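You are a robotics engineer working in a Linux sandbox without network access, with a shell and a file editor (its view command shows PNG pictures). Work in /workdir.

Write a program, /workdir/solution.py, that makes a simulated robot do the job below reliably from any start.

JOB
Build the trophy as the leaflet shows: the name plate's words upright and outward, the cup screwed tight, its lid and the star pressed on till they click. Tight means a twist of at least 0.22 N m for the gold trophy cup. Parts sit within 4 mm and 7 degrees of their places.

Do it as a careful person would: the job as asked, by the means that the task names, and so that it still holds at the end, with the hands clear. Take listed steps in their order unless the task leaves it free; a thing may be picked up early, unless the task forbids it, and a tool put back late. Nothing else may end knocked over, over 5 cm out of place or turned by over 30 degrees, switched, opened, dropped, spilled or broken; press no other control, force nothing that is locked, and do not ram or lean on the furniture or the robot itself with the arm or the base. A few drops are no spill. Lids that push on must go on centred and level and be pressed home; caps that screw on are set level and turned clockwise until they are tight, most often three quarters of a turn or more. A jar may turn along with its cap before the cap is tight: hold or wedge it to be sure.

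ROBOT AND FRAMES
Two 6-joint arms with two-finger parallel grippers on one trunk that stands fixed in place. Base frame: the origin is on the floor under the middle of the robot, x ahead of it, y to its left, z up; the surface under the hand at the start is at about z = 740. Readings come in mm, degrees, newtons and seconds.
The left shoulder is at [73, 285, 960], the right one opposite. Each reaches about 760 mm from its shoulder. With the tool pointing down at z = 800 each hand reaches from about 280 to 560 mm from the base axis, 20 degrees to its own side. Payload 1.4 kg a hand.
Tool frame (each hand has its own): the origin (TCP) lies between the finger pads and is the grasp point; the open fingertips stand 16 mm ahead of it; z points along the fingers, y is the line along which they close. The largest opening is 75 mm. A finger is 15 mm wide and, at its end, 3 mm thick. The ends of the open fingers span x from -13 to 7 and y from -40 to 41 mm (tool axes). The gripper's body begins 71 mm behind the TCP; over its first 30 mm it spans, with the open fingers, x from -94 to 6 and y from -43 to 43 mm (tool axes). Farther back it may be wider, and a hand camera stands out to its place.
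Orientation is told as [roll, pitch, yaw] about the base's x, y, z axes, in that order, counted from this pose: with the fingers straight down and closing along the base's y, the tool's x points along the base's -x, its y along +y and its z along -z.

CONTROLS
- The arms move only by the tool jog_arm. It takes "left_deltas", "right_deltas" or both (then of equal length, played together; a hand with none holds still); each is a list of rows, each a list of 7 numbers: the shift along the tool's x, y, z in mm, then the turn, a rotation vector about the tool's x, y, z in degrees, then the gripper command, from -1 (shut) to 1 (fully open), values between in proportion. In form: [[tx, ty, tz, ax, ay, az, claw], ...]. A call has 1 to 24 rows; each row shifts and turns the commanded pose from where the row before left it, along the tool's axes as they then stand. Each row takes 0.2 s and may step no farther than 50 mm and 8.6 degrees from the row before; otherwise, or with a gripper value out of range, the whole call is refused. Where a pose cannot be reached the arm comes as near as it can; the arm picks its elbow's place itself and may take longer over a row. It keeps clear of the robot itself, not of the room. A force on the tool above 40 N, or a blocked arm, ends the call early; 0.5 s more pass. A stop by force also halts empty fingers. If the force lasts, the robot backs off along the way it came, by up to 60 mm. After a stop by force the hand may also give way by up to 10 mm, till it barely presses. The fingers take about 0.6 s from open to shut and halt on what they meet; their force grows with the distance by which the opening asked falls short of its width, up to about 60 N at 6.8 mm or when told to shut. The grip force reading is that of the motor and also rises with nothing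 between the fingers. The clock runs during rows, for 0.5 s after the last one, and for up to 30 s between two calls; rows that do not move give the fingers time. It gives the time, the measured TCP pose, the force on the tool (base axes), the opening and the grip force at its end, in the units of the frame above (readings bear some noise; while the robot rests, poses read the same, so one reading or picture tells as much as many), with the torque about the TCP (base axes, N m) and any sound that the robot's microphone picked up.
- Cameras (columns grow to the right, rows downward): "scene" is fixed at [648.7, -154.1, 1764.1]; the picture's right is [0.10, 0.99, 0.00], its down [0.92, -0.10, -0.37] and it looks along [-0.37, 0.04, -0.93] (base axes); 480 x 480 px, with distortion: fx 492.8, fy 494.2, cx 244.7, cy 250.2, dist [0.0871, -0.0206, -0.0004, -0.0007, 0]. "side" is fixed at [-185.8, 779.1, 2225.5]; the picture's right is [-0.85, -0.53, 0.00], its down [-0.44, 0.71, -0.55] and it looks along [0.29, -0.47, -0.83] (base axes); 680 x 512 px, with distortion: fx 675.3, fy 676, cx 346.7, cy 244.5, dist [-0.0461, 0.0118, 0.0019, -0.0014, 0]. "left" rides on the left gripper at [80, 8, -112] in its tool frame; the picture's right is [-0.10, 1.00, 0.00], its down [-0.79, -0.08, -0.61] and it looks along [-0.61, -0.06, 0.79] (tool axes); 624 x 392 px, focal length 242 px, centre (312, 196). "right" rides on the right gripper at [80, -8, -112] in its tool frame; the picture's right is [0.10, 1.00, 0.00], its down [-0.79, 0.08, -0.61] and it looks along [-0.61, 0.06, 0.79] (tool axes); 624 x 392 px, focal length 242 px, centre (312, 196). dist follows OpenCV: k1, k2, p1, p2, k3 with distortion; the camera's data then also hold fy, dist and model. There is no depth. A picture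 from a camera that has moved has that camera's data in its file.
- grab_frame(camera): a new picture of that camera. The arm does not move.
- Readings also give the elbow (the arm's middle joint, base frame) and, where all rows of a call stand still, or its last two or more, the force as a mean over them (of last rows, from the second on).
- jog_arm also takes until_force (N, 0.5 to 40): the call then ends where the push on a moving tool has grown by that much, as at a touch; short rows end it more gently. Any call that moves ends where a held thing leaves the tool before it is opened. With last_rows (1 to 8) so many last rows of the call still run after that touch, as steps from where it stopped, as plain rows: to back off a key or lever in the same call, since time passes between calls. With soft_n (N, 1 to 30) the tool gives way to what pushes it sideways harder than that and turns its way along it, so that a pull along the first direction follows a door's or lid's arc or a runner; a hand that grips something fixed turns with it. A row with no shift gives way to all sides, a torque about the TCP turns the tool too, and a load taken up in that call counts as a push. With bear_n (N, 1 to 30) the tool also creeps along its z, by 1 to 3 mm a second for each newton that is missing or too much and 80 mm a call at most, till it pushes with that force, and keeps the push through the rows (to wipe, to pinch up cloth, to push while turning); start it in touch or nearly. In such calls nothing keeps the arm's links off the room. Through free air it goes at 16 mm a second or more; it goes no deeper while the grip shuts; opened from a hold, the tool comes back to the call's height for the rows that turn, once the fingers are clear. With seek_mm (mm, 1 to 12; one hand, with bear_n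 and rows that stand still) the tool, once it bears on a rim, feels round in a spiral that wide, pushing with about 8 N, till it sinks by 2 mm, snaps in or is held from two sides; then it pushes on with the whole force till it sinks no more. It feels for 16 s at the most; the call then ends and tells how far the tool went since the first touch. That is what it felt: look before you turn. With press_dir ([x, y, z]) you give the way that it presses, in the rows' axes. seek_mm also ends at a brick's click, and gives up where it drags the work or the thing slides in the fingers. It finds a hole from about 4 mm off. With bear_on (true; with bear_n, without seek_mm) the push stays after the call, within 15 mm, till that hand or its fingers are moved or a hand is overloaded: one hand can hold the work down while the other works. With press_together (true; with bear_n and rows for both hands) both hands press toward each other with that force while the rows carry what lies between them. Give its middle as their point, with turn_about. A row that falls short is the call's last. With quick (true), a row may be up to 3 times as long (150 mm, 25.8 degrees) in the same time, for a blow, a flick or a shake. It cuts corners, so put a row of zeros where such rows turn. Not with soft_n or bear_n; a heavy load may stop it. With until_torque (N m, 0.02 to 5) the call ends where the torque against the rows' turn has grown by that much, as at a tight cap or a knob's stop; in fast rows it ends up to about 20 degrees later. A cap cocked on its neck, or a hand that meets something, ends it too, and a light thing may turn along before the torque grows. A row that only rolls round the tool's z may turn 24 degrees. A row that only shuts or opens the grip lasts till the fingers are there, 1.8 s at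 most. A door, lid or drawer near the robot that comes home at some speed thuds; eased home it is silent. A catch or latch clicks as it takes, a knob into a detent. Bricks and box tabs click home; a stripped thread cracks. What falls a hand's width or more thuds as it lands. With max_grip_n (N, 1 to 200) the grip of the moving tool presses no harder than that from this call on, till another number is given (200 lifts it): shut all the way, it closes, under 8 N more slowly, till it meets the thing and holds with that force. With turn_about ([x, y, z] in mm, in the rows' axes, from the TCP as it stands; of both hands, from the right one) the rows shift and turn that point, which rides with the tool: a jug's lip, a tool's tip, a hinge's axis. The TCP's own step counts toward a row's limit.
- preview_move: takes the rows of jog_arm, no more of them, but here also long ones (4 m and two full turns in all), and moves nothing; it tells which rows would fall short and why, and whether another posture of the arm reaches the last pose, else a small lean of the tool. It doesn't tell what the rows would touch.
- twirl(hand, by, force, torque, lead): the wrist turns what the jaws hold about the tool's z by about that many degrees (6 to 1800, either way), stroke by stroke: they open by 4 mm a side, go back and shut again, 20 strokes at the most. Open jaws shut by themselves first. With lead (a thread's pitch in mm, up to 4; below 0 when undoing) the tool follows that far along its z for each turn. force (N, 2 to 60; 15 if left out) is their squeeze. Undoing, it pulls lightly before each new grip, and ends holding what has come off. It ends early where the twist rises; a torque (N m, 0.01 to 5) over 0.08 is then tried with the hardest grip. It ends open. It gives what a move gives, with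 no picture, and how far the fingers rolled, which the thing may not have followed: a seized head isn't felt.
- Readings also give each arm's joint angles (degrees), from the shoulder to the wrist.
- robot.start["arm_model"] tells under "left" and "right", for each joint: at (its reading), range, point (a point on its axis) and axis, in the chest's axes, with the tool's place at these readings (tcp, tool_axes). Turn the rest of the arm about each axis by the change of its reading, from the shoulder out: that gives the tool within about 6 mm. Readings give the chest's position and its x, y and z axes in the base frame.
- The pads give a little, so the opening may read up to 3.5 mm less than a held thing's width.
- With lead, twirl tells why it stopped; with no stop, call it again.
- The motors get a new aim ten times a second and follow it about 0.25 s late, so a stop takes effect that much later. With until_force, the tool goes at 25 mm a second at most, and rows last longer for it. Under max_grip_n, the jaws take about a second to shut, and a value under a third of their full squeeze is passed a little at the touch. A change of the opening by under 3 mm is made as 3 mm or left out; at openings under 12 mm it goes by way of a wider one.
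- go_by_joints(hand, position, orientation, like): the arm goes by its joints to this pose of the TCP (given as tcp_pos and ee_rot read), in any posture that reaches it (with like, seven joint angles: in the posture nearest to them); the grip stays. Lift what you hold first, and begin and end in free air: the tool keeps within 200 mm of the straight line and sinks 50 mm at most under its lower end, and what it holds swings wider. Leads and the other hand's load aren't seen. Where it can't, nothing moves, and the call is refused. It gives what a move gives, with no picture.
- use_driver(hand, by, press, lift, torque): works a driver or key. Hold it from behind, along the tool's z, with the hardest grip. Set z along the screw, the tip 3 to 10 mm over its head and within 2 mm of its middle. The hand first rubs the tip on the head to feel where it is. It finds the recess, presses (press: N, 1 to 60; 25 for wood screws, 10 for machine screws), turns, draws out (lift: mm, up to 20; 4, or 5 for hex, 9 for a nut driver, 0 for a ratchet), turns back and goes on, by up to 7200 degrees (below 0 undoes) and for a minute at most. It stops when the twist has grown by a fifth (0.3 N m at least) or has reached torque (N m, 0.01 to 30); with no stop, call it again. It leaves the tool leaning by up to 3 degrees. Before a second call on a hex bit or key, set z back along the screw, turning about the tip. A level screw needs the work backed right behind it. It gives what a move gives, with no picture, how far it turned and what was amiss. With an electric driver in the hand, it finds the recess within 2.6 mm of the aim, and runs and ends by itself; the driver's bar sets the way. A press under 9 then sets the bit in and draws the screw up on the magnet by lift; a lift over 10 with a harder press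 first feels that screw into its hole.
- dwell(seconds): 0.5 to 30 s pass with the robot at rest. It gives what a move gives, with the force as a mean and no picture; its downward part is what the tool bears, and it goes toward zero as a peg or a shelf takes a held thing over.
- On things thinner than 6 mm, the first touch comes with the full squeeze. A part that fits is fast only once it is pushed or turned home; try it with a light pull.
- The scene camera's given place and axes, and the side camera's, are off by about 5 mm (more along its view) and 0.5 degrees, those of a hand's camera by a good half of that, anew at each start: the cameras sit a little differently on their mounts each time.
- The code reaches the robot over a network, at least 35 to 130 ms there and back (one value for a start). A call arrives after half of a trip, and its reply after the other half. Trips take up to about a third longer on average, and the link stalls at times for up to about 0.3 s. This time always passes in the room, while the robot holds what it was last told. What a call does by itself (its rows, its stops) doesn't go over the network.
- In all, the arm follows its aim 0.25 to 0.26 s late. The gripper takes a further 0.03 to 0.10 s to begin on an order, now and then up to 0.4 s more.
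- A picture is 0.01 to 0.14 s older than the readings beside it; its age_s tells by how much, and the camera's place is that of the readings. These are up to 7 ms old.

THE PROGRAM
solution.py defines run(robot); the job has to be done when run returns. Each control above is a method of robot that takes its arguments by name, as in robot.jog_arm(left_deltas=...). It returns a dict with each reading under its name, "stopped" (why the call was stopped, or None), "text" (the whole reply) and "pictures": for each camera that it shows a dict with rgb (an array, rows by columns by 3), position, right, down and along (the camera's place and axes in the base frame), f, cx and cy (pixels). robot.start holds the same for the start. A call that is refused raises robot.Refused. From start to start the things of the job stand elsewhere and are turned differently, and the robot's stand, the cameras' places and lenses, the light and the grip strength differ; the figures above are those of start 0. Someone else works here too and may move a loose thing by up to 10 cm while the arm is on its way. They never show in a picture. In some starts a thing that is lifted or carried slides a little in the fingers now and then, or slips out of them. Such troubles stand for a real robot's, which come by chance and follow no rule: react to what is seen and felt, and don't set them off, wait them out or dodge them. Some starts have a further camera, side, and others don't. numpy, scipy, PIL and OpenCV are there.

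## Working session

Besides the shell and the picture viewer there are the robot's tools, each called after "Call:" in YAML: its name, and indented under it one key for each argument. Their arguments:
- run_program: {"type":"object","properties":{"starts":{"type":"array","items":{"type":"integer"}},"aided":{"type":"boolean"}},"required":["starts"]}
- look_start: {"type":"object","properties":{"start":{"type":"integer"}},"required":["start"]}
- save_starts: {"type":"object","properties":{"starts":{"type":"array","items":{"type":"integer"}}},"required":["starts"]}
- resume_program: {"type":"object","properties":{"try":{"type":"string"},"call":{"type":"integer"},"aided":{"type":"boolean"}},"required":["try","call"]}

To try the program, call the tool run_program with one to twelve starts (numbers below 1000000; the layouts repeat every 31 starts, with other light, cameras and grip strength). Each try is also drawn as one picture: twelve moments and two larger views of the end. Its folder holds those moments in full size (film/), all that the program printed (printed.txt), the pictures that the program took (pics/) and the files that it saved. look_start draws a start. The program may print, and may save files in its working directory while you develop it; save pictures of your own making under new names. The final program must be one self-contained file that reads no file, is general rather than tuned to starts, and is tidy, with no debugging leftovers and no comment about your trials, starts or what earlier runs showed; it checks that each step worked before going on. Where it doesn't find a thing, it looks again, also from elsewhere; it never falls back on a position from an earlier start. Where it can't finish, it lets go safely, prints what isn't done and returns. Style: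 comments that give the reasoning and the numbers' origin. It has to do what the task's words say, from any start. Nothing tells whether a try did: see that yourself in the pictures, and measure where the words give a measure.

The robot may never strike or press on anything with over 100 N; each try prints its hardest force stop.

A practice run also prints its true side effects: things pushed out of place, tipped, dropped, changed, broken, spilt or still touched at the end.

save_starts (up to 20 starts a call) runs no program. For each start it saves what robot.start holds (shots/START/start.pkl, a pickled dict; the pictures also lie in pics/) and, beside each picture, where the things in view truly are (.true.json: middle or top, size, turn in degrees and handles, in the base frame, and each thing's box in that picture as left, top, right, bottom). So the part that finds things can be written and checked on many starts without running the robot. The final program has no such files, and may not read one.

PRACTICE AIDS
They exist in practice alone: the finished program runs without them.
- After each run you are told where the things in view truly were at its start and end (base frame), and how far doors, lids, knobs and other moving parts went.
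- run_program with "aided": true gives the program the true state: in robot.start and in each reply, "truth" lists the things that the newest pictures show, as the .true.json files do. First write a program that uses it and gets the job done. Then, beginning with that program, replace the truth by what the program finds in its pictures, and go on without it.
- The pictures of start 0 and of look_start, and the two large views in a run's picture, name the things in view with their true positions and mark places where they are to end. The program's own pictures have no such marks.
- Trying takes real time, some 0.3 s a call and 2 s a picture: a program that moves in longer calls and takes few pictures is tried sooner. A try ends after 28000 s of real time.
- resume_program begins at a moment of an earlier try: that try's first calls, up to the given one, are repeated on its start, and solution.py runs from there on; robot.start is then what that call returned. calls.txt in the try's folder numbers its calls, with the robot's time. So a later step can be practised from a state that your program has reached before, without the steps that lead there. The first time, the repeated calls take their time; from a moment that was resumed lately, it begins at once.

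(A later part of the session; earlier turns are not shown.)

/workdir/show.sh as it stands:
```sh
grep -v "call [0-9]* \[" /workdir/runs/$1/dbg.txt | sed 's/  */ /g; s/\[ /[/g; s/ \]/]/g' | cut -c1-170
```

```bash
cd /workdir; ./show.sh 041_start8 | grep -v "twist\|truth cup" | sed -n '1,200p' | cut -c1-140
```

```text
[55] frame [-8.42 2.01] -0.28 scale 0.57 missing set() base:0.8/-0 plate:1.3 drum:1.3 dish:1.0 column:2.8 top:2.6 stem:0.5 cup:1.0 lid:1.0 s
[55] mounts [array([78.7 , 8.57, -108.44]), array([80.27, -4.35, -109.35])]
[55] -- survey call 55 clock 103.8 cpu 49
[55] move base right 1.5 [300. -160. 740.] -149.99999999999997 5.00000000000001
[59] sight base 0.72 0.77 [-0.23 0.67 1.47] [-0.11 0.14 -0.1]
[64] shut base 5.2 [0.21 0.47 -1.72] [0.02 -0.1 0.46]
[66] hold base 0.51 0.61 [0.5 -2.87 1.45] [0.43 -0.38 -0.] 5.2
[70] hold base 0.55 0.65 [-1.23 -0.16 1.8] [0.21 -0.38 0.11] 5.2
[77] sight base 0.75 0.79 [-1.16 2.36 1.78] [-0.08 0.12 0.17]
[77] -- base call 77 clock 171.8 cpu 51
[82] sight plate 0.87 0.82 [-0.88 -0.71 -2.17] [-0.05 0.03 -0.74]
[87] shut plate 61.0 [1.86 -1.93 1.7] [-0.35 -0.34 -0.]
[89] hold plate 0.75 0.67 [-0.69 0.03 -0.18] [0. -0.28 0.03] 61.1
[91] -- hover call 91 clock 200.2 cpu 51
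[92] hold plate 0.81 0.42 [-0.18 0.22 0.62] [-0.01 -0.3 0.01] 61.1
[92] sight base 0.71 0.77 [0.93 -0.92 0.57] [-0.02 0.19 0.76]
[95] hold plate 0.88 0.31 [-0.02 0.16 0.42] [-0.03 -0.31 0.05] 61.1
[95] sight base 0.73 0.76 [0.68 0.01 1.3] [-0.08 0.18 0.02]
[97] before [-2.25 -4.78 23.21]
[98] leant [-3.43 -0.1 20.68] [-1.1 1.5 -0.1]
[99] corner [0.54 0.16 13.91] [0.6 1.8 0.8]
[100] truth plate [283.0, -118.0, 781.0] y-146 t7 | base [308.0, -156.0, 824.0] y-150 t0
[101] both [-0.55 -0.62 6.91] [-0.3 0.9 0.2]
[102] truth plate [285.0, -118.0, 772.0] y-150 t3 | base [308.0, -156.0, 824.0] y-150 t0
[103] home [-0.42 0.11 1.45] [-1.4 1.4 0.3]
[104] truth plate [286.0, -118.0, 765.0] y-149 t1 | base [308.0, -156.0, 824.0] y-150 t0
[107] sight base 0.83 0.72 [0.34 -0.76 1.15] [-0.06 0.12 -0.42]
[107] inspect plate 0.85 0.39 [-0.09 0.12 0.09]
[108] truth plate [286.0, -118.0, 764.0] y-149 t0 | base [308.0, -156.0, 824.0] y-150 t0
[108] -- name plate put in call 108 clock 217.7 cpu 52
[108] -- base at hand call 108 clock 217.7 cpu 52
[108] bring drum right 0.0 1.4583819756141081e-21
[113] sight drum 0.82 0.88 [-0.52 -0.94 4.04] [0.05 -0.01 -0.]
[119] shut drum 55.4 [-0.44 -0.57 -0.84] [-0.31 0.05 0.74]
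[121] hold drum 0.82 0.9 [-0.55 0.18 -0.05] [-0.1 -0.4 -0.] 55.4
[124] hold drum 0.78 0.86 [0.1 0.04 -0.09] [-0.09 0.12 -0.] 55.4
[124] sight base 0.75 0.73 [-0.32 2.02 1.68] [-0.05 0.09 0.03]
[127] hold drum 0.8 0.87 [0.01 0. -0.01] [-0.08 0. -0.] 55.4
[127] sight base 0.74 0.74 [-0.34 -0.36 2.09] [-0.01 0.09 0.26]
[127] -- over drum call 127 clock 251.6 cpu 54
[131] tap [-2.58 4.4] [-2.25 4.66 4.24] [-0.32 6.22 0.15] [2. 0.9 1.2]
[135] tap [0. 0.] [1.01 0.69 3.78] [1.26 1.33 -0.43] [1. -0.8 4.6]
[139] tap [0. 0.] [0.55 0.42 4.52] [0.15 0.46 -3.65] [0.7 -0.2 0.]
[140] lowered 80.00973775215364 [0.13 -0.51 -79.04] [-0.5 0.4 -0.2]
[143] sight base 0.8 0.75 [-1.23 -0.29 2.45] [0.2 0.09 -0.37]
[143] inspect drum 0.93 0.82 [0.25 -0.15 2.49]
[144] truth drum [309.0, -159.0, 779.0] y-26 t0 | base [308.0, -157.0, 824.0] y-150 t0
[144] -- drum put on call 144 clock 274.6 cpu 54
[144] bring dish right 0.0 1.9542807681387048e-20
[147] sight dish 0.71 0.82 [-0.76 -0.03 1.38] [-0.01 0. 0.]
[152] shut dish 53.0 [1.34 0.68 2.13] [0. -0.13 -0.34]
[154] hold dish 0.75 0.84 [0.53 0.08 -1.03] [0.03 1.76 -0.] 53.0
[157] hold dish 0.69 0.81 [0.18 -0.05 0.] [0.02 -0.21 -0.] 53.0
[157] sight base 0.82 0.74 [1.35 0.53 2.33] [0.09 -0. 0.05]
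[160] hold dish 0.69 0.81 [0.02 0.03 -0.15] [0.03 0.42 -0.] 53.0
[160] sight base 0.82 0.74 [-0.52 -0.1 2.23] [0.08 0.02 0.]
[160] -- over dish call 160 clock 299.8 cpu 56
[163] tap [-2.52 4.43] [-2.45 4.36 5.67] [-1.34 4.7 1.74] [1.6 0.7 3.3]
[167] tap [0. 0.] [-0.42 -0.29 5.99] [0.64 -0.09 -3.31] [1.2 0.2 0.6]
[168] lowered 78.09360378315263 [-0.2 0.23 -76.67] [0.4 -0.6 -0.3]
[171] sight base 0.83 0.65 [-0.64 -0.29 2.57] [0.22 0.05 0.1]
[171] inspect dish 0.84 0.84 [-0.39 -0.27 3.24]
[172] truth dish [309.0, -158.0, 794.0] y-89 t0 | base [308.0, -157.0, 824.0] y-150 t0
[172] -- dish put on call 172 clock 316.9 cpu 56
[172] bring column left 1.0 25.0
[176] sight column 0.72 0.79 [-3.58 -1.7 0.16] [0.05 -0.03 0.]
[181] shut column 38.5 [2.54 -0.62 0.84] [-0.1 -0.41 -0.16]
[183] hold column 0.72 0.8 [-0.81 -0.15 0.97] [-0.05 1.05 0.02] 38.5
[186] hold column 0.72 0.79 [-0.08 -0.06 -0.02] [-0.06 -0.12 0.03] 38.5
[186] sight base 0.77 0.75 [1.75 -0.39 0.75] [-0.03 0.18 -0.73]
[191] hold column 0.75 0.81 [-0.06 -0.1 0.11] [0.03 0.03 -0.01] 38.5
[191] sight base 0.76 0.76 [0.27 0.67 0.7] [0. 0.16 -0.49]
[191] -- over column call 191 clock 350.4 cpu 58
[193] hold column 0.74 0.8 [0.39 0.39 -0.25] [-0.14 0.21 0.07] 38.5
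[193] sight base 0.69 0.78 [0.72 0.77 0.97] [-0.05 0.23 1.49]
[196] tap [5.38 3.08] [5.4 3.13 6.] [5.31 2.46 1.05] [0.4 -0.6 3.9]
[200] tap [0. 0.] [0.99 -1.18 5.26] [0.8 -1.07 1.45] [0.7 0.9 2.3]
[202] tap [-0.25 0.25] [-0.6 1.1 6.09] [1.13 -1.47 1.53] [0.2 1. 2.4]
[206] tap [-0.5 0.5] [-0.3 1.04 6.38] [1.03 -1.37 1.55] [0. 0.2 2.8]
[210] tap [-0.5 0.75] [-1.59 3.2 6.67] [-0.01 0.15 0.95] [-0.5 -0.1 4.2]
[213] tap [-0.75 1.] [-0.48 0.71 6.42] [0.35 -0.25 1.35] [0.2 -0.6 2.6]
[215] tap [-1.25 1.25] [-1.53 2.14 6.9] [0.63 -0.93 1.14] [1.1 -0.9 2.9]
[217] tap [-1.25 1.5] [-1.56 2.25 5.87] [-0.89 0.63 0.72] [-0.1 0.7 3.7]
[221] tap [0.25 2.5] [-0.12 3.15 5.09] [1.16 -0.1 1.41] [0.5 -2. 2.6]
[225] tap [-0.75 2.5] [-0.73 2.96 5.95] [0.99 -0.34 0.81] [-0.1 0.7 5.3]
[228] tap [-2.75 0.5] [-2.61 0.19 7.64] [-1.8 -1.12 1.05] [0.1 0.9 2.1]
[232] tap [-0.5 2.75] [-0.23 1.85 7.12] [0.18 0.51 1.41] [-0.6 -0.3 1.6]
[235] tap [-0.75 3.] [-0.27 2.21 5.78] [-0.12 0.4 1.04] [-0.5 -0.5 2.6]
[239] tap [-0.75 3.25] [-1.72 4.68 6.72] [-0.38 0.79 1.37] [0.6 0.4 -0.8]
[242] tap [0.25 3.75] [0.35 3.5 6.66] [0.58 1.32 1.4] [-0.2 1. 0.2]
[244] tap [-3.5 1.5] [-3.42 1.88 6.47] [-1.58 -0.69 1.4] [0.8 -1.3 3.]
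[247] tap [-2.25 3.25] [-2.14 2.81 6.97] [-1.37 0.51 1.2] [0.2 -0.5 2.1]
[251] tap [0.75 4.] [0.64 3.86 5.47] [1.31 1.89 1.62] [-0.4 0. 0.5]
[255] tap [-2.25 3.5] [-1.76 2.56 5.25] [-1.05 0.58 1.61] [0. 0.2 1.6]
[259] tap [-1.25 -4.25] [-0.79 -4.89 7.07] [0.21 -5.22 3.16] [-0.6 1.5 0.4]
[263] tap [-1.5 4.25] [-1.44 3.8 10.17] [-0.32 2.34 1.61] [1. -1.2 0.6]
[263] Mishap: the column does not go in.
[263] thread>find_hole
[271] sight base 0.67 0.76 [-1.08 0.66 -1.71] [0.02 0.09 0.21]
[271] sight stand 0.56 0.57 [-2.86 -0.55 -0.07] [0.01 -0. 0.27]
[271] sight top 0.76 0.84 [0.68 0.43 0.12] [-0. -0. -0.]
[271] sight stem 0.82 0.87 [-0.79 0.16 -0.04] [-0. 0. -0.]
[271] sight cup 0.86 0.88 [-0.92 0.33 1.67] [-0.01 -0.02 -0.]
[271] sight lid 0.61 0.75 [-0.36 0.87 0.1] [0. 0. -0.]
[271] sight star 0.84 0.73 [0.61 0.77 -0.08] [-0. -0. 0.63]
[271] move column left 1.1 [280. 40. 740.] -45.000000000000014 26.56689578530841
[275] hold column 0.75 0.82 [1.06 -0.22 -0.52] [-0.05 1.76 0.03] 38.4
[281] sight column 0.7 0.78 [1.99 0.69 1.98] [-0.05 0.04 -0.]
[281] bring column right 0.2 10.000000000000002
[285] sight column 0.69 0.76 [1.81 1.67 2.74] [-0.01 0.02 -0.]
[290] shut column 39.1 [0.16 -0. -0.37] [0.08 -0.04 -0.1]
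[292] hold column 0.68 0.75 [0.56 0.09 -1.81] [-0.07 -0.63 0.01] 39.1
[295] hold column 0.73 0.79 [-0.12 0.2 -0.07] [-0.03 -0.19 0.] 39.1
[295] sight base 0.74 0.78 [-0.25 -2.03 1.49] [0. 0.15 -0.4]
[300] hold column 0.72 0.79 [0.05 -0.04 -0.11] [-0.06 -0.08 0.01] 39.1
[300] sight base 0.74 0.78 [0.58 0.3 1.11] [-0.09 0.17 -0.14]
[300] -- over column call 300 clock 518.3 cpu 62
[302] hold column 0.71 0.73 [0.3 0.16 0.02] [-0.08 0.35 0.01] 39.1
[302] sight base 0.71 0.78 [0.02 0.32 1.84] [-0.15 0.29 -0.17]
[306] tap [-3.07 5.39] [-4.07 4.9 5.61] [-2.71 5.96 0.41] [-0.7 -0.8 6.3]
[309] tap [0. 0.] [-0.13 -0.33 6.44] [1.19 0.35 0.64] [0.3 0. 3.8]
[313] tap [-0.5 0.] [0.04 0.44 5.31] [-0.03 0.17 -4.11] [-0.8 -0.6 0.]
[314] lowered 8 [-1.02 -0.89 -6.75] [-0.1 -0.4 3.4]
[317] sight base 0.77 0.69 [-0.47 0.48 1.83] [0.04 0.24 0.16]
[317] inspect column 0.73 0.64 [0.05 0.34 0.08]
[318] truth column [309.0, -159.0, 827.0] y33 t0 | base [308.0, -157.0, 824.0] y-150 t0
[318] -- column put on call 318 clock 542.0 cpu 63
[318] bring top right 0.0 5.2409097762369425e-21
[321] sight top 0.9 0.91 [-1.39 0.33 3.7] [-0.01 -0.02 -0.]
[327] shut top 46.9 [0.42 -0.12 -0.86] [-0.02 -0.28 0.02]
[329] hold top 0.86 0.88 [-0.16 0.05 -0.05] [0.04 0.17 -0.] 46.9
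[332] hold top 0.81 0.84 [-0.32 -0.13 0.38] [-0.01 -0.11 0.] 46.9
[332] sight base 0.75 0.68 [-0.49 -1.71 2.14] [0.15 0.29 -0.08]
[336] hold top 0.81 0.84 [-0.06 -0.01 0.08] [-0.01 -0.05 0.] 46.9
[336] sight base 0.74 0.68 [0.82 1.43 2.13] [0.24 0.23 0.14]
[336] -- over top call 336 clock 568.7 cpu 64
[340] tap [-2.57 4.41] [-3.21 3.93 4.96] [-1.94 5.57 1.07] [1.6 0.5 0.6]
[344] tap [0. 0.] [-0.21 0.04 7.05] [-0.18 -0.97 -3.85] [0. 0.1 0.2]
[345] lowered 53.0 [0.22 -0.1 -51.25] [0.3 -0.3 1.]
[348] sight base 0.72 0.61 [-1.95 -1.69 3.22] [0.08 0.18 -0.36]
[348] inspect top 0.81 0.83 [-0.19 0.79 2.03]
[349] truth top [310.0, -159.0, 864.0] y-91 t0 | base [308.0, -157.0, 824.0] y-150 t0
[349] -- top put on call 349 clock 585.5 cpu 65
[349] bring stem right 0.0 4.999999999999999
[352] sight stem 0.83 0.89 [0.59 0.11 1.67] [0.01 0.02 0.]
[357] shut stem 21.5 [2.66 0.46 1.13] [0.17 -0.49 0.31]
[359] hold stem 0.83 0.9 [-0.05 0.05 -0.38] [-0.03 0.56 0.] 21.5
[361] hold stem 0.86 0.9 [-0.06 0.08 0.1] [-0.02 -0.06 0.] 21.5
[361] sight base 0.72 0.67 [1.71 1. 2.61] [0.19 0.28 0.21]
[365] hold stem 0.87 0.9 [-0.02 0. 0.] [-0.02 -0.06 0.] 21.5
[365] sight base 0.73 0.67 [0.3 0.01 2.37] [0.24 0.29 0.01]
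[365] -- over stem call 365 clock 607.9 cpu 66
[369] tap [-2.51 4.44] [-2.56 4.29 4.39] [-1.73 5.26 0.21] [1.1 0.5 0.1]
[372] tap [0. 0.] [-0.4 -0.2 4.58] [0.24 1.45 -4.] [-0.5 0.1 0.7]
[374] Mishap: the right arm stopped: stopped in row 8 (right hand): the force on the tool passed its limit at 40 N (the readings are from af
[374] thread>lead>line>_traced>follow>send
[380] hold stem 0.88 0.89 [0.08 -0.14 -0.68] [0.04 0.76 -0.01] 21.5
[380] sight base 0.68 0.64 [-0.82 -0.53 2.31] [0.02 0.21 0.48]
[380] sight stand 0.72 0.66 [0.8 -0.96 -0.17] [0. -0.01 -0.8]
[380] sight cup 0.74 0.82 [0.63 -1. 0.41] [-0.02 -0. 0.]
[380] sight lid 0.85 0.88 [-0.32 -1.33 -0.15] [0. 0. -0.]
[380] sight star 0.54 0.61 [-1.02 -0.8 -0.05] [-0. -0. 0.08]
[380] bring stem right 0.1 6.708472902546309
[382] hold stem 0.85 0.9 [0.05 0.02 -0.08] [0.02 -0.03 -0.] 21.5
[382] sight base 0.75 0.68 [0.72 0.75 2.71] [0.19 0.25 -0.37]
[385] hold stem 0.87 0.9 [-0.01 -0.02 -0.02] [0.02 -0.08 -0.] 21.5
[385] sight base 0.75 0.68 [0.37 -0.28 2.34] [0.19 0.22 -0.12]
[385] -- over stem call 385 clock 633.4 cpu 68
[389] tap [-2.54 4.42] [-1.61 5.09 5.] [-1.08 5.22 -0.7] [1. -0.7 7.6]
[392] tap [0. 0.] [0.48 0.58 4.44] [0.24 -0.46 -5.4] [-0.8 -0.6 0.6]
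[393] lowered 37.0 [-0.13 -0.12 -37.4] [-0.7 0.4 1.3]
[396] sight base 0.77 0.59 [-0.51 0.02 2.64] [0.15 0.22 0.16]
[396] inspect stem 0.75 0.78 [-0.05 0.5 0.33]
[397] truth stem [310.0, -159.0, 886.0] y97 t0 | base [308.0, -157.0, 824.0] y-150 t0
[397] -- stem put on call 397 clock 648.7 cpu 69
[397] bring cup right 0.2 9.999999999999998
[400] sight cup 0.88 0.91 [-1.38 0.01 2.82] [-0.01 0.07 -0.]
[405] shut cup 54.1 [1.09 0.81 1.98] [0.14 -0.56 -0.08]
[407] hold cup 0.91 0.93 [0.46 0.02 0.17] [-0.02 0.48 0.] 54.1
[409] hold cup 0.87 0.91 [0.19 0.04 -0.02] [-0. 0.16 0.] 54.1
[409] sight base 0.78 0.71 [-0.36 0.33 2.59] [0.25 0.22 -0.03]
[413] hold cup 0.86 0.9 [-0.01 -0. 0.] [0. -0.01 -0.] 54.1
[413] sight base 0.78 0.7 [0.53 -0.32 2.81] [0.23 0.23 0.08]
[413] -- over cup call 413 clock 671.6 cpu 71
[417] tap [-2.56 4.41] [-2.82 3.26 5.48] [-2.44 3.56 1.33] [0.6 0.4 4.9]
[421] tap [0. 0.] [0.35 0.01 5.63] [0.13 -0.57 0.77] [-2.3 -0.7 3.3]
[424] tap [0. 0.5] [0.21 0.55 5.43] [0.75 0.45 1.14] [-0.4 -0.7 4.8]
[426] tap [-0.75 0.25] [-0.97 -0.02 6.4] [-0.33 0.08 0.97] [-1.6 -1.1 2.6]
[428] tap [-0.75 1.] [-0.01 1.2 5.67] [0.43 0.86 0.94] [-0.6 -0.5 2.9]
[430] tap [-1.25 -0.25] [-0.97 0.02 7.08] [0.53 0.35 0.91] [-1.4 -0.3 3.8]
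[434] tap [-1.5 -0.25] [-1.03 0. 4.78] [-0.62 0.07 0.75] [-0.6 -0.5 3.3]
[438] tap [-0.75 -1.5] [-0.46 -1.04 7.24] [-1.04 -1.09 -3.66] [-0.9 -0.1 1.9]
[441] sight base 0.77 0.68 [0.33 -0.69 2.17] [0.14 0.1 -0.35]
[441] inspect cup 0.87 0.89 [1.23 0.26 1.72]
[442] -- cup put on call 442 clock 708.2 cpu 72
[445] sight base 0.69 0.67 [-0.11 0.89 3.16] [0.48 0.39 -1.46]
[462] sight base 0.7 0.67 [-0.18 0.6 3.57] [0.58 0.52 0.17]
[478] sight base 0.7 0.67 [0.34 -0.42 3.62] [0.53 0.45 0.34]
[492] sight base 0.68 0.66 [0.86 0.22 3.47] [0.66 0.31 -0.66]
[508] sight base 0.68 0.66 [-0.43 -0.32 3.82] [0.56 0.36 0.1]
```

```bash
cd /workdir; ./show.sh 041_start8 | grep -v "twist\|truth cup" | sed -n '205,300p' | cut -c1-140 | grep -v "sight stand\|sight base 0.6"; ./show.sh 041_start8 | grep twist | tail -5
```

```text
[587] sight base 0.73 0.68 [1.82 -0.69 3.95] [0.47 0.39 -1.59]
[596] -- cup screwed tight call 596 clock 995.9 cpu 80
[596] bring lid right 5.8 14.999999999999996
[599] sight lid 0.92 0.93 [1.19 0.17 0.61] [0.04 0.02 0.]
[605] shut lid 14.0 [1.6 0.25 1.17] [-2.41 0.42 1.58]
[607] hold lid 0.92 0.93 [0.27 0.2 -0.24] [-0.05 -0.37 -0.02] 14.0
[610] hold lid 0.85 0.85 [-0.05 0.03 0.1] [-0.04 -0.21 -0.01] 14.0
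[615] hold lid 0.84 0.85 [0.12 0. -0.06] [-0.04 0.05 -0.01] 14.0
[615] sight base 0.71 0.7 [-0.24 0.27 0.29] [-0.02 -0.02 -0.4]
[615] -- over lid call 615 clock 1026.7 cpu 81
[619] tap [-2.33 -4.54] [-2.18 -4.46 4.66] [-2.82 -5.63 3.19] [-0.4 0.4 4.7]
[623] tap [0. 0.] [-0.23 -0.33 7.9] [-0.08 -0.88 3.04] [-2. -0.5 1.6]
[627] tap [0. 0.5] [-0.17 0.11 7.79] [0.24 -0.42 2.51] [-1.8 -2.1 2.5]
[631] tap [-0.25 0.75] [-0.67 1.2 7.78] [-0.09 0.68 2.57] [-0.8 -1.6 3.]
[634] tap [-1.25 0.25] [-0.97 -0.08 7.62] [-2.05 -1.52 2.31] [-0.8 -0.2 4.2]
[638] tap [1. 0.5] [1.46 -0.77 7.55] [1.73 -1.43 -1.47] [1.4 -2. -0.1]
[639] press 10 [1.64 -0.43 7.86] [302.03 -158.56 990.97] 
[640] press 15 [1.73 0.21 14.55] [301.49 -158.47 989.8] 
[641] press 20 [0.65 -0.43 19.06] [300.84 -158.57 987.83] snap
[645] sight base 0.76 0.78 [-0.02 -1.39 1.14] [0.32 0.13 -0.25]
[645] inspect lid 0.79 0.81 [-1.59 0.28 2.88]
[646] truth lid [311.0, -161.0, 967.0] y38 t0 | base [310.0, -159.0, 824.0] y-153 t0
[646] -- lid pressed on call 646 clock 1064.9 cpu 82
[646] bring star right 8.5 60.00000000000001
[649] sight star 0.82 0.81 [0.48 0.64 0.09] [-0. -0. -0.37]
[655] shut star 0.0 [0.04 0.97 5.03] [-0.31 0.23 0.14]
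[657] Mishap: the fingers did not close on the star as they should.
[657] place_star>bring>fetch>close_on
[667] sight base 0.77 0.7 [-0.54 -0.54 2.31] [0.11 0.22 -0.02]
[667] sight star 0.25 0.17 [31.56 1.62 0.63] [-0. -0. 2.36]
[667] sight star 0.33 0.0 [44.57 8.77 0.95] [0. -0. 2.83]
[669] sight star 0.0 0.0 [-0. -0.03 0.] [-0. -0. -0.]
[669] sight star 0.0 0.0 [-0. -0.03 0.] [-0. -0. -0.]
[671] sight star 0.0 0.0 [0.31 -0.58 0.] [-0. 0. 0.04]
[671] sight star 0.0 0.01 [0.46 -0.66 0.01] [-0. 0. 0.04]
[671] stock ['star'] {'star': array([568.54, -359.69, 747.9])}
[671] bring star right 9.6 50.00000000000001
[674] sight star 0.64 0.67 [2.29 0.34 -0.88] [0.01 0.02 -0.41]
[680] shut star 34.9 [0.65 -0.17 2.75] [-0.46 0.57 -2.17]
[682] hold star 0.55 0.58 [-1.31 0.45 -1.4] [-0.03 -0.8 -0.01] 34.9
[685] hold star 0.6 0.55 [0.1 0.14 -0.02] [-0.06 -0.09 -0.04] 34.9
[685] sight base 0.58 0.67 [-1.54 2.65 1.77] [0.19 0.35 0.53]
[690] hold star 0.56 0.52 [-0.01 0.1 0.45] [-0.02 0.44 0.01] 34.9
[690] -- over star call 690 clock 1139.3 cpu 86
[694] tap [-1.29 -4.93] [-1.61 -4.73 3.96] [-1.06 -4.87 0.07] [-0.1 0.6 0.]
[698] tap [0. 0.] [-0.16 -0.25 3.7] [1.07 0.36 -0.28] [-1.4 -0.3 1.4]
[702] tap [-0.25 -0.25] [0.06 -0.43 5.53] [0.96 -0.42 -0.57] [0.3 -1.2 2.]
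[706] tap [-0.5 0.] [-0.89 0.03 5.3] [1.64 0.54 -0.53] [-0.3 -0.4 1.3]
[710] tap [-0.5 0.] [-2.01 1.13 5.72] [0.89 0.68 -0.28] [-1.4 -0.3 2.1]
[714] tap [-0.75 0.] [-1.03 -0.25 4.93] [1.05 0.95 -0.46] [0.1 -0.1 2.4]
[718] tap [-0.75 -0.25] [-0.78 -0.47 4.98] [0.82 0.93 -0.79] [-0.6 -1.2 2.1]
[722] tap [-0.75 -0.25] [-0.75 -0.23 5.95] [0.54 0.55 -0.94] [0.5 0.6 1.9]
[725] tap [-0.75 -0.5] [-0.95 -0.2 5.36] [-0.18 1.78 -5.89] [-1.2 -0.1 0.2]
[726] lowered [0.72 1.55 -6.05] [-1.4 -0.1 1.5]
[727] truth star [306.0, -156.0, 1000.0] y72 t13 | lid [311.0, -161.0, 967.0] y38 t0
[730] inspect star 0.19 0.2 [-0.35 0.18 -0.86]
[731] truth star [395.0, 946.0, 6.0] y-142 t95 | base [310.0, -159.0, 824.0] y-153 t0
[731] -- star put on call 731 clock 1190.2 cpu 88
[731] star 1.3420122584352117 right 6 -47.7492118257623 4.999999999999999
[737] sight base 0.7 0.6 [1.16 -0.59 2.51] [0.2 0.26 0.53]
[741] shut 0.0 [0.01 0.75 -0.09]
[742] truth star [395.0, 946.0, 6.0] y-142 t95 | base [310.0, -159.0, 824.0] y-153 t0
[742] Mishap: the fingers did not close on the star as they should.
[742] press_star
[750] star 1.3327320602891106 right 6 -47.7492118257623 5.0
[757] shut 0.0 [0.15 -0.03 0.2]
[758] truth star [395.0, 946.0, 6.0] y-142 t95 | base [310.0, -159.0, 824.0] y-153 t0
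[758] Mishap: the fingers did not close on the star as they should.
[758] press_star
[766] star 1.3287734243879306 right 6 -47.7492118257623 5.0
[775] shut 0.0 [0.11 0.24 0.46]
[776] truth star [395.0, 946.0, 6.0] y-142 t95 | base [310.0, -159.0, 824.0] y-153 t0
[776] Mishap: the fingers did not close on the star as they should.
[776] press_star
[784] star 1.3246647937474094 right 6 -47.7492118257623 5.0
[791] shut 0.0 [0.05 -0.04 0.86]
[792] truth star [395.0, 946.0, 6.0] y-142 t95 | base [310.0, -159.0, 824.0] y-153 t0
[792] Mishap: the fingers did not close on the star as they should.
[792] press_star
[578] twist 1530 0.19 1.7 [0.1 -0.9 17.2] [-0.3 0.42 -2.5]
[579] twist 1560 0.2 1.9 [-0.8 2.1 17.3] [-0.49 0.15 -2.5]
[580] twist 1590 0.24 1.9 [1.4 1.2 15.4] [-0.17 -0.25 -2.74]
[581] twist 1620 0.35 2.5 [1.1 1.2 15.] [-0.39 -0.89 -2.69]
[591] twist 1650 0.35 3.4 [-0.6 0.4 15.4] [-0.45 0.38 -2.29]
```

```bash
cd /workdir; ./show.sh 041_start0 | grep  "tap\|inspect\|Mishap\|star\|press\|bring\|move\|frame\|mounts" | cut -c1-130;  ./show.sh 041_start0 | grep twist | tail -4
```

```text
[55] frame [-5.79 -3.55] 0.53 scale 0.91 missing set() base:0.6/1 plate:1.2 drum:0.7 dish:3.0 column:0.4 top:0.1 stem:1.6 cup:4.1 
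[55] mounts [array([81.87, 8.4 , -115.97]), array([77.57, -5.38, -108.65])]
[55] move base right 0.2 [320. -180. 740.] -149.99999999999997 2.8173626135637662e-19
[105] inspect plate 0.76 0.4 [-0.06 -0.18 1.42]
[106] bring drum right 0.0 5.000000000000001
[125] tap [-2.58 4.4] [-2.94 3.72 4.81] [-1.51 4.6 0.84] [1.1 1.2 -0.6]
[128] tap [0. 0.] [0.1 0.09 4.91] [0.65 0.89 -0.27] [-0.4 0.2 -0.4]
[132] tap [-0.25 -0.25] [0.56 0.21 5.24] [0.7 0.42 -1.04] [-0.7 -0.7 10.1]
[135] tap [-0.5 -0.5] [0.02 -0.22 5.77] [-0.42 -0.27 -4.69] [-0.3 0.8 -0.4]
[139] inspect drum 0.94 0.82 [0.48 0.32 3.05]
[140] bring dish right 0.0 4.0697919562532436e-21
[160] tap [-2.51 4.44] [-2.91 4.2 5.07] [-0.84 4.63 1.04] [0.6 0.6 2.6]
[163] tap [0. 0.] [0.12 0.21 6.48] [-0.47 -0.11 -3.13] [0.1 0.3 0.6]
[167] inspect dish 0.8 0.82 [0.12 -0.35 3.09]
[168] bring column right 0.1 5.000000000000001
[188] tap [-3.1 5.37] [-3.23 5.34 4.54] [-2.39 6.22 1.64] [1. 1. 3.5]
[191] tap [0. 0.] [-0.11 0.19 7.59] [-0.56 0.83 0.55] [-0.8 -0.2 5.4]
[195] tap [0.25 -0.25] [0.75 0.36 6.37] [0.04 -0.1 0.65] [-1.2 -0.4 3.]
[199] tap [0.5 -0.5] [0.5 -0.43 7.09] [0.78 -0.61 0.55] [-1.3 -0.6 3.2]
[203] tap [-1. -0.75] [-1.56 -1.2 6.91] [-2.33 -0.9 0.83] [-0.1 0.7 5.7]
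[205] tap [1. 1.] [0.35 0.62 7.1] [0.39 1.21 0.64] [-2. 0. 3.8]
[207] tap [0.5 -1.75] [1.17 -1.36 5.8] [1.47 -1.07 0.44] [-0.8 -1. 7.]
[211] tap [-0.75 -2.25] [-0.52 -2.06 5.93] [-0.93 -2.25 0.6] [-0.6 -1. 5.9]
[215] tap [-1.5 2.] [-0.91 2.3 6.86] [-1.99 2.5 0.84] [-1.6 -0.9 2.2]
[219] tap [2.25 1.5] [2.54 1.3 6.22] [3.01 1.57 0.54] [-1.6 -0.8 3.8]
[223] tap [1.5 -2.75] [2.85 -2.25 6.69] [1.29 -3.38 0.65] [-0.6 -0.8 5.8]
[227] tap [0.75 2.75] [0.91 2.82 5.9] [-0.73 2.02 -4.14] [0.8 -0.1 0.]
[231] inspect column 0.76 0.68 [-0.25 -0.05 0.4]
[232] bring top right 0.0 1.5431929425716068e-21
[253] tap [-2.46 4.47] [-2.02 4.24 4.84] [-1.43 3.98 0.97] [1.1 0.3 0.1]
[257] tap [0. 0.] [0.86 0.22 6.25] [-0.05 -0.02 -3.04] [0.8 0.5 0.]
[261] inspect top 0.84 0.84 [0.5 0.33 2.12]
[262] bring stem right 0.2 9.999999999999998
[283] tap [-2.54 4.42] [-2.66 4.23 5.19] [-0.63 5.89 0.02] [1.3 0.1 1.2]
[287] tap [0. 0.] [1.18 0.68 4.72] [-0.07 -0.58 -6.65] [-1. -0.1 -0.2]
[291] inspect stem 0.75 0.79 [0.08 0.54 -0.25]
[292] bring cup right 0.1 4.999999999999999
[313] tap [-2.58 4.4] [-2.42 4.48 4.28] [-2.19 4.68 1.22] [1. 0.3 3.4]
[317] tap [0. 0.] [-0.62 -0.2 5.08] [-0.25 0.03 0.6] [-1.6 0.4 4.8]
[321] tap [0.5 0.] [1.21 0.23 5.38] [0.87 -0.44 0.53] [-1.5 0.5 3.8]
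[325] tap [-0.25 0.75] [0.22 0.73 5.69] [0.25 0.8 0.8] [-0.6 -0.8 5.8]
[329] tap [-0.75 -0.75] [-2.01 -1.19 7.01] [-0.91 -0.53 -3.93] [-0.8 -0.9 1.7]
[332] inspect cup 0.89 0.9 [0.61 0.34 1.58]
[491] bring lid right 0.6 10.000000000000004
[512] tap [-2.64 4.36] [-3.06 4.02 5.5] [-3.52 3.99 -0.4] [1.4 -0.5 3.2]
[515] tap [0. 0.] [-0.17 0. 4.14] [0.2 0.09 -5.34] [0.1 -0.6 1.7]
[516] press 10 [1.03 0.36 7.86] [316.27 -189.85 988.36] 
[517] press 15 [0.66 0.35 13.42] [316.17 -189.9 987.77] 
[518] press 20 [0.06 -0.23 17.95] [316.16 -189.72 986.97] 
[519] press 25 [0. 0.12 21.87] [315.92 -189.37 985.25] snap
[523] inspect lid 0.84 0.84 [-0.61 0.32 -0.01]
[524] -- lid pressed on call 524 clock 842.2 cpu 73
[524] move star left 3.0 [255. 34.02 747.9] -149.99999999999997 115.0
[528] sight star 0.81 0.75 [-0.72 -2.81 2.75] [-0.01 0. -0.52]
[534] shut star 35.5 [0.4 0.8 4.95] [-0.36 0.53 -0.28]
[536] hold star 0.73 0.77 [-1.63 -0.56 -0.24] [-0.04 -1.4 0.08] 35.1
[539] hold star 0.74 0.77 [0.39 0.15 -0.5] [-0.06 -0.65 0.12] 35.1
[545] sight star 0.81 0.79 [0.66 -2.41 2.42] [0.01 0. -1.03]
[545] move star left 0.0 [321.21 -1.21 747.9] -135.0 95.0
[548] sight star 0.73 0.75 [2.83 -2.35 0.57] [-0.01 0. 1.05]
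[554] shut star 35.5 [-0.42 -2.47 5.59] [-0.57 0.04 0.02]
[556] hold star 0.71 0.74 [0.01 -0.03 -0.82] [0. 1.06 -0.08] 35.1
[558] hold star 0.73 0.75 [0.46 0.14 -0.3] [-0.02 0.64 -0.09] 35.1
[564] sight star 0.74 0.75 [2.01 -1.17 0.67] [0. -0.01 0.36]
[564] bring star left 14.8 59.99999999999999
[567] sight star 0.68 0.69 [2.02 -3.12 0.54] [0.02 -0. 0.77]
[573] shut star 30.4 [2.53 -4.81 3.78] [-1.35 -1.15 -0.89]
[575] Mishap: the fingers did not close on the star as they should.
[575] place_star>bring>fetch>close_on
[585] sight star 0.67 0.62 [1.22 8.24 0.04] [0. 0. 6.57]
[585] move star left 0.0 [321.21 -1.21 747.9] -135.0 95.0
[589] sight star 0.72 0.74 [-0.67 -2.36 0.08] [-0.01 0. 0.58]
[595] shut star 35.0 [0.71 -1.44 4.76] [-0.26 -0.04 0.8]
[597] hold star 0.68 0.73 [-1.12 -0.21 1.02] [-0. 1.72 0.02] 35.0
[599] hold star 0.69 0.73 [-0.15 -0.02 0.55] [0. 0.83 0.03] 35.0
[605] sight star 0.74 0.75 [-0.04 1.67 0.52] [-0.02 0. 1.29]
[605] bring star left 16.8 59.99999999999999
[608] sight star 0.66 0.68 [3.66 -1.44 0.86] [-0.02 0.02 -0.22]
[615] Mishap: the left arm stopped: stopped in row 3 (left hand): the held thing left the tool; the commanded pose is now the meas
[615] place_star>bring>fetch>close_on>shut>send
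[625] sight star 0.73 0.69 [-6.81 7.44 0.07] [0. 0. -3.59]
[625] bring star left 14.2 59.99999999999999
[629] sight star 0.68 0.7 [0.66 -4.7 0.67] [0.02 -0.01 -0.3]
[634] shut star 21.5 [4.05 -5.25 4.62] [-1.82 -1.29 0.15]
[636] Mishap: the fingers did not close on the star as they should.
[636] place_star>bring>fetch>close_on
[644] sight star 0.68 0.61 [-2.7 6. 0.02] [0. 0. 0.11]
[644] bring star left 14.7 59.99999999999999
[648] sight star 0.66 0.68 [0.4 -3.55 1.21] [-0.02 0.02 0.98]
[654] shut star 35.1 [0.96 -2.21 3.1] [-0.9 -0.7 -0.37]
[656] hold star 0.58 0.65 [0.08 -0.21 -0.27] [-0.01 1.77 -0.07] 35.1
[660] hold star 0.64 0.58 [0.78 0.15 0.32] [0.03 1.12 -0.05] 35.1
[665] hold star 0.65 0.58 [-0.08 0.07 -0.48] [0.03 -0.49 -0.07] 35.1
[665] -- over star call 665 clock 1067.1 cpu 80
[670] tap [0.03 -5.1] [-0.55 -6.08 6.88] [1.72 -7.36 0.02] [-0.8 -0.7 1.]
[674] tap [0. 0.] [0.05 0.44 8.7] [0.41 -1.81 0.14] [0.3 -1.9 0.6]
[678] tap [0. 0.25] [0.67 -0.26 5.37] [1.08 -1.82 0.05] [-1.2 -2. 2.8]
[682] tap [0. 0.25] [0.16 0.71 5.88] [-0.17 -0.7 0.15] [-0.9 2.1 1.8]
[686] tap [0. 0.5] [-0.34 0.78 6.51] [0.76 -0.73 0.21] [-1.1 -2.5 0.8]
[690] tap [-0.25 0.75] [0.2 1. 4.46] [-0.48 0.9 -0.24] [-1.1 -0.9 2.]
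[694] tap [0.75 0.75] [0.07 0.57 6.22] [0.2 0.27 0.19] [-0.9 -0.9 0.8]
[698] tap [-1.5 -0.25] [-0.95 -1.26 3.99] [-1.89 0. 0.02] [-0.2 0.5 2.5]
[702] tap [1. 1.] [0.18 0.63 8.16] [0.35 -0.05 -0.14] [-0.1 -1.7 1.]
[706] tap [1.25 1.25] [1.35 0.77 2.72] [1.79 0.7 -0.25] [-0.5 0.7 1.3]
[710] tap [0.25 1.75] [1.22 -0.04 3.8] [1.36 0.58 -0.5] [0.1 -1.7 4.2]
[714] tap [-1.25 -1.25] [-0.71 -0.76 3.89] [-0.61 -1.33 -0.21] [0.7 1.1 0.6]
[718] tap [-0.25 1.75] [-0.34 1.51 4.2] [-0.24 0.96 -0.16] [0.4 -1. 1.1]
[720] tap [0.25 2.25] [1.04 1.68 4.19] [0.88 2.38 0.05] [-1.1 0.4 1.2]
[724] tap [-1.5 1.5] [-0.76 1.36 4.89] [-1.65 1.84 0.16] [0. 2.4 0.6]
[728] tap [-1.75 -1.] [-1.42 -0.82 4.07] [-2.31 -0.23 0.06] [-0.3 2.6 0.1]
[732] tap [-1.5 -1.75] [-0.59 -1.4 3.37] [-1.85 -2.66 -0.16] [-0.6 2.5 -0.6]
[735] tap [2.25 -0.75] [2.07 -1.13 4.46] [1.09 -1.28 0.3] [-0.8 -1.6 1.1]
[739] tap [2.5 -0.5] [2.41 -0.5 9.43] [1.44 -0.96 1.12] [-0.8 -0.9 0.]
[743] tap [-0.25 2.25] [-0.66 0.95 7.6] [-1.04 1.05 0.16] [0.2 -2.6 0.3]
[747] tap [-1.5 -1.25] [-1.43 -0.69 6.07] [-2.26 -0.87 -0.24] [-0.4 2.5 -0.2]
[747] Mishap: the star does not go in.
[747] place_star>find_hole
[755] bring star left 12.4 56.46056527269435
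[759] Mishap: the left arm stopped: stopped in row 5 (left hand): the held thing left the tool; the commanded pose is now the meas
[759] place_star>bring>travel>swing>_traced>follow>send
[772] stock ['star'] {}
[779] stock ['star'] {'star': array([614.86, 395.54, 747.9])}
[779] Mishap: there is no way to move the star.
[779] place_star>bring>relay>move
[473] twist 1590 0.27 2.9 [2.4 2.1 14.6] [-1.52 -0.36 -2.62]
[474] twist 1620 0.32 2.9 [2.9 0.9 16.1] [-1.91 -2.37 -2.82]
[485] twist 1650 0.42 4.9 [0.4 -0.2 15.5] [-0.36 0.81 -2.95]
[486] twist 1680 0.57 4.9 [-0.9 -1.5 13.8] [-2.39 -1.46 -3.01]
```

```bash
cd /workdir; ./show.sh 041_start2 | grep -v "hold\|sight" | cut -c1-130 | sed -n '1,22p;38,60p'; grep -n "out of reach" runs/041_start2/dbg.txt | head -2 | cut -c1-400; echo; ./show.sh 041_start1 | cut -c1-130 | head -34
```

```text
[55] frame [-0.07 1.33] -0.55 scale 0.62 missing set() base:0.6/0 plate:1.2 drum:1.7 dish:2.5 column:0.7 top:1.5 stem:3.3 cup:0.7 
[55] mounts [array([76.64, 2.22, -109.09]), array([83.23, -8.21, -111.41])]
[55] -- survey call 55 clock 99.9 cpu 49
[55] -- base call 55 clock 99.9 cpu 49
[64] shut plate 1.9 [-1.38 1.73 -3.06] [0.22 0.31 -0.06]
[69] -- hover call 69 clock 160.2 cpu 50
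[78] before [-2.57 -5.55 21.67]
[79] leant [-1.42 2.22 21.93] [0. 2.2 0.]
[80] corner [-0.17 2.94 14.95] [-0.2 2.9 -0.3]
[81] truth plate [308.0, -22.0, 781.0] y-108 t8 | base [352.0, -35.0, 824.0] y-110 t0
[82] both [-1.29 2.87 10.17] [0.4 -3.2 -0.4]
[83] truth plate [310.0, -20.0, 774.0] y-111 t4 | base [352.0, -35.0, 824.0] y-110 t0
[84] home [-1.3 2. 3.76] [-1.2 -0.6 3.3]
[85] truth plate [310.0, -20.0, 768.0] y-111 t2 | base [352.0, -35.0, 824.0] y-110 t0
[88] inspect plate 0.97 0.55 [0.27 0.65 -0.26]
[89] truth plate [311.0, -20.0, 764.0] y-110 t0 | base [352.0, -35.0, 824.0] y-110 t0
[89] -- name plate put in call 89 clock 180.4 cpu 52
[89] move base right 0.8 [260. -500. 740.] 165.0 5.0
[99] shut base 5.3 [-0.11 0.13 -1.36] [-0.1 -0.1 -0.1]
[111] -- base at hand call 111 clock 224.1 cpu 54
[111] move drum left 0.2 [300. 20. 740.] -30.00000000000003 9.999999999999998
[121] shut drum 53.9 [-0.01 -0.07 -0.43] [-0.07 -0.14 -0.06]
[191] tap [-1.75 -0.25] [-1.42 -0.6 4.71] [-0.39 -1.16 -2.25] [-0.8 1.6 -0.7]
[195] tap [0.25 1.75] [0.64 1.35 4.59] [1.36 0.38 -2.47] [-0.8 0.5 -1.5]
[198] tap [-0.25 1.75] [-0.49 1.99 4.58] [0.8 0.51 -2.76] [-1.2 0.3 7.3]
[201] tap [-1.75 0.25] [-1.33 -0.13 4.35] [-0.57 -0.1 -2.46] [-0.5 0.6 3.1]
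[205] tap [-0.25 2.] [-0.27 1.94 4.13] [0.76 0.28 -2.43] [-0.3 -0.1 2.8]
[208] tap [-0.5 2.] [-0.76 2.01 3.73] [0.53 0.97 -2.75] [0. -0.3 0.5]
[212] tap [-2. 0.25] [-1.54 0.14 3.93] [-0.72 -1.41 -2.4] [0. 0.5 -0.8]
[216] tap [-2. 0.5] [-2.67 0.87 4.22] [-0.88 -1.11 -2.78] [-0.7 0.6 1.2]
[219] tap [-1.5 1.5] [-1.7 1.74 4.78] [0.42 -0.12 -2.71] [-1. 0.5 3.7]
[219] Mishap: the drum does not go in.
[219] thread>find_hole
[229] stock ['base'] {}
[236] Mishap: the left arm stopped: left hand out of reach, approached as far as the arm can.
[236] recover>take_stock>tour>travel>swing>_traced>follow>send
[247] stock ['base'] {}
[254] Mishap: the left arm stopped: left hand out of reach, approached as far as the arm can.
[254] recover>take_stock>tour>travel>swing>_traced>follow>send
[265] stock ['base'] {}
[272] Mishap: the left arm stopped: left hand out of reach, approached as far as the arm can.
[272] recover>take_stock>tour>travel>swing>_traced>follow>send
[283] stock ['base'] {}
[290] Mishap: the left arm stopped: left hand out of reach, approached as far as the arm can.
[290] recover>take_stock>tour>travel>swing>_traced>follow>send
96:[235]    call 235 ["left hand out of reach, approached as far as the arm can: row 12 (row 12: the arm would meet the robot's body; short by 5.0 mm and 1.0 degrees)"]
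97:[236] Mishap: the left arm stopped: left hand out of reach, approached as far as the arm can.

[55] frame [7.58 1.25] -0.2 scale 0.57 missing set() base:0.4/-0 plate:0.6 drum:0.9 dish:2.4 column:0.4 top:0.7 stem:2.2 cup:0.8 l
[55] mounts [array([79.45, 7.58, -108.44]), array([79.26, -6.95, -110.13])]
[55] -- survey call 55 clock 105.6 cpu 44
[55] move base left 2.2 [340. 360. 740.] 0.0 15.000000000000002
[59] sight base 0.6 0.65 [-1.02 0.08 0.38] [-0.02 0.08 -0.24]
[65] shut base 5.0 [-0.36 0.84 -2.09] [0.26 0.15 0.54]
[67] hold base 0.4 0.59 [-0.15 -4.24 0.83] [-0.31 0.23 0.18] 5.0
[70] hold base 0.42 0.59 [0.5 0.33 -0.75] [0.19 0.2 0.38] 5.0
[77] sight base 0.87 0.79 [3.02 0.85 0.47] [0.05 0.19 0.81]
[77] -- base call 77 clock 173.9 cpu 46
[80] sight plate 0.75 0.74 [-2.97 1.14 0.25] [-0.11 -0.22 -0.49]
[85] shut plate 1.7 [-1.47 0.94 -6.38] [-0.01 0.48 0.14]
[87] hold plate 0.85 0.69 [2.43 -0.23 0.75] [0.04 -0.17 0.01] 1.7
[89] -- hover call 89 clock 197.1 cpu 46
[90] hold plate 0.71 0.64 [-1.66 0.08 -0.09] [0.02 -0.16 0.01] 1.7
[90] sight base 0.09 0.12 [3.48 -9.29 -0.18] [-0.01 -0.01 1.5]
[90] sight base 0.15 0.22 [10.26 -7.77 -1.66] [-0.03 -0.02 0.57]
[90] Mishap: the base is not where it was.
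[90] insert_plate>locate
[97] sight base 0.2 0.28 [28.31 3.88 0.36] [0. -0. -1.04]
[97] sight base 0.18 0.27 [27.32 38.45 1.55] [-0.01 -0.03 -1.65]
[97] sight stand 0.95 0.76 [-2.61 3.01 0.63] [0.02 -0.02 -0.2]
[97] sight drum 0.85 0.88 [0.49 0.55 0.44] [0.01 -0.01 0.]
[97] sight dish 0.0 0.0 [0. 0. 0.] [-0. -0. -0.]
[97] sight dish 0.0 0.0 [0. 0. 0.] [-0. -0. -0.]
[97] sight column 0.37 0.54 [0.47 1.42 0.08] [0.03 0. -0.]
[97] sight top 0.85 0.89 [0.91 0.41 0.45] [-0. -0. -0.]
[97] sight stem 0.9 0.91 [0.44 2.13 0.04] [0. 0. 0.]
[97] sight cup 0.9 0.92 [1.38 0.69 0.31] [-0. -0. 0.]
[97] sight lid 0.86 0.88 [1.36 0.65 0.01] [0.01 0. -0.]
[97] sight star 0.74 0.64 [0.65 2.16 0.16] [-0. 0. 1.38]
[99] sight base 0.18 0.12 [-3.16 -0.91 0.01] [0.01 -0. -2.19]
[99] sight base 0.84 0.73 [71.97 -2.25 1.56] [0.04 0.01 2.82]
[99] sight dish 0.0 0.0 [0. 0. 0.] [-0. -0. -0.]
```

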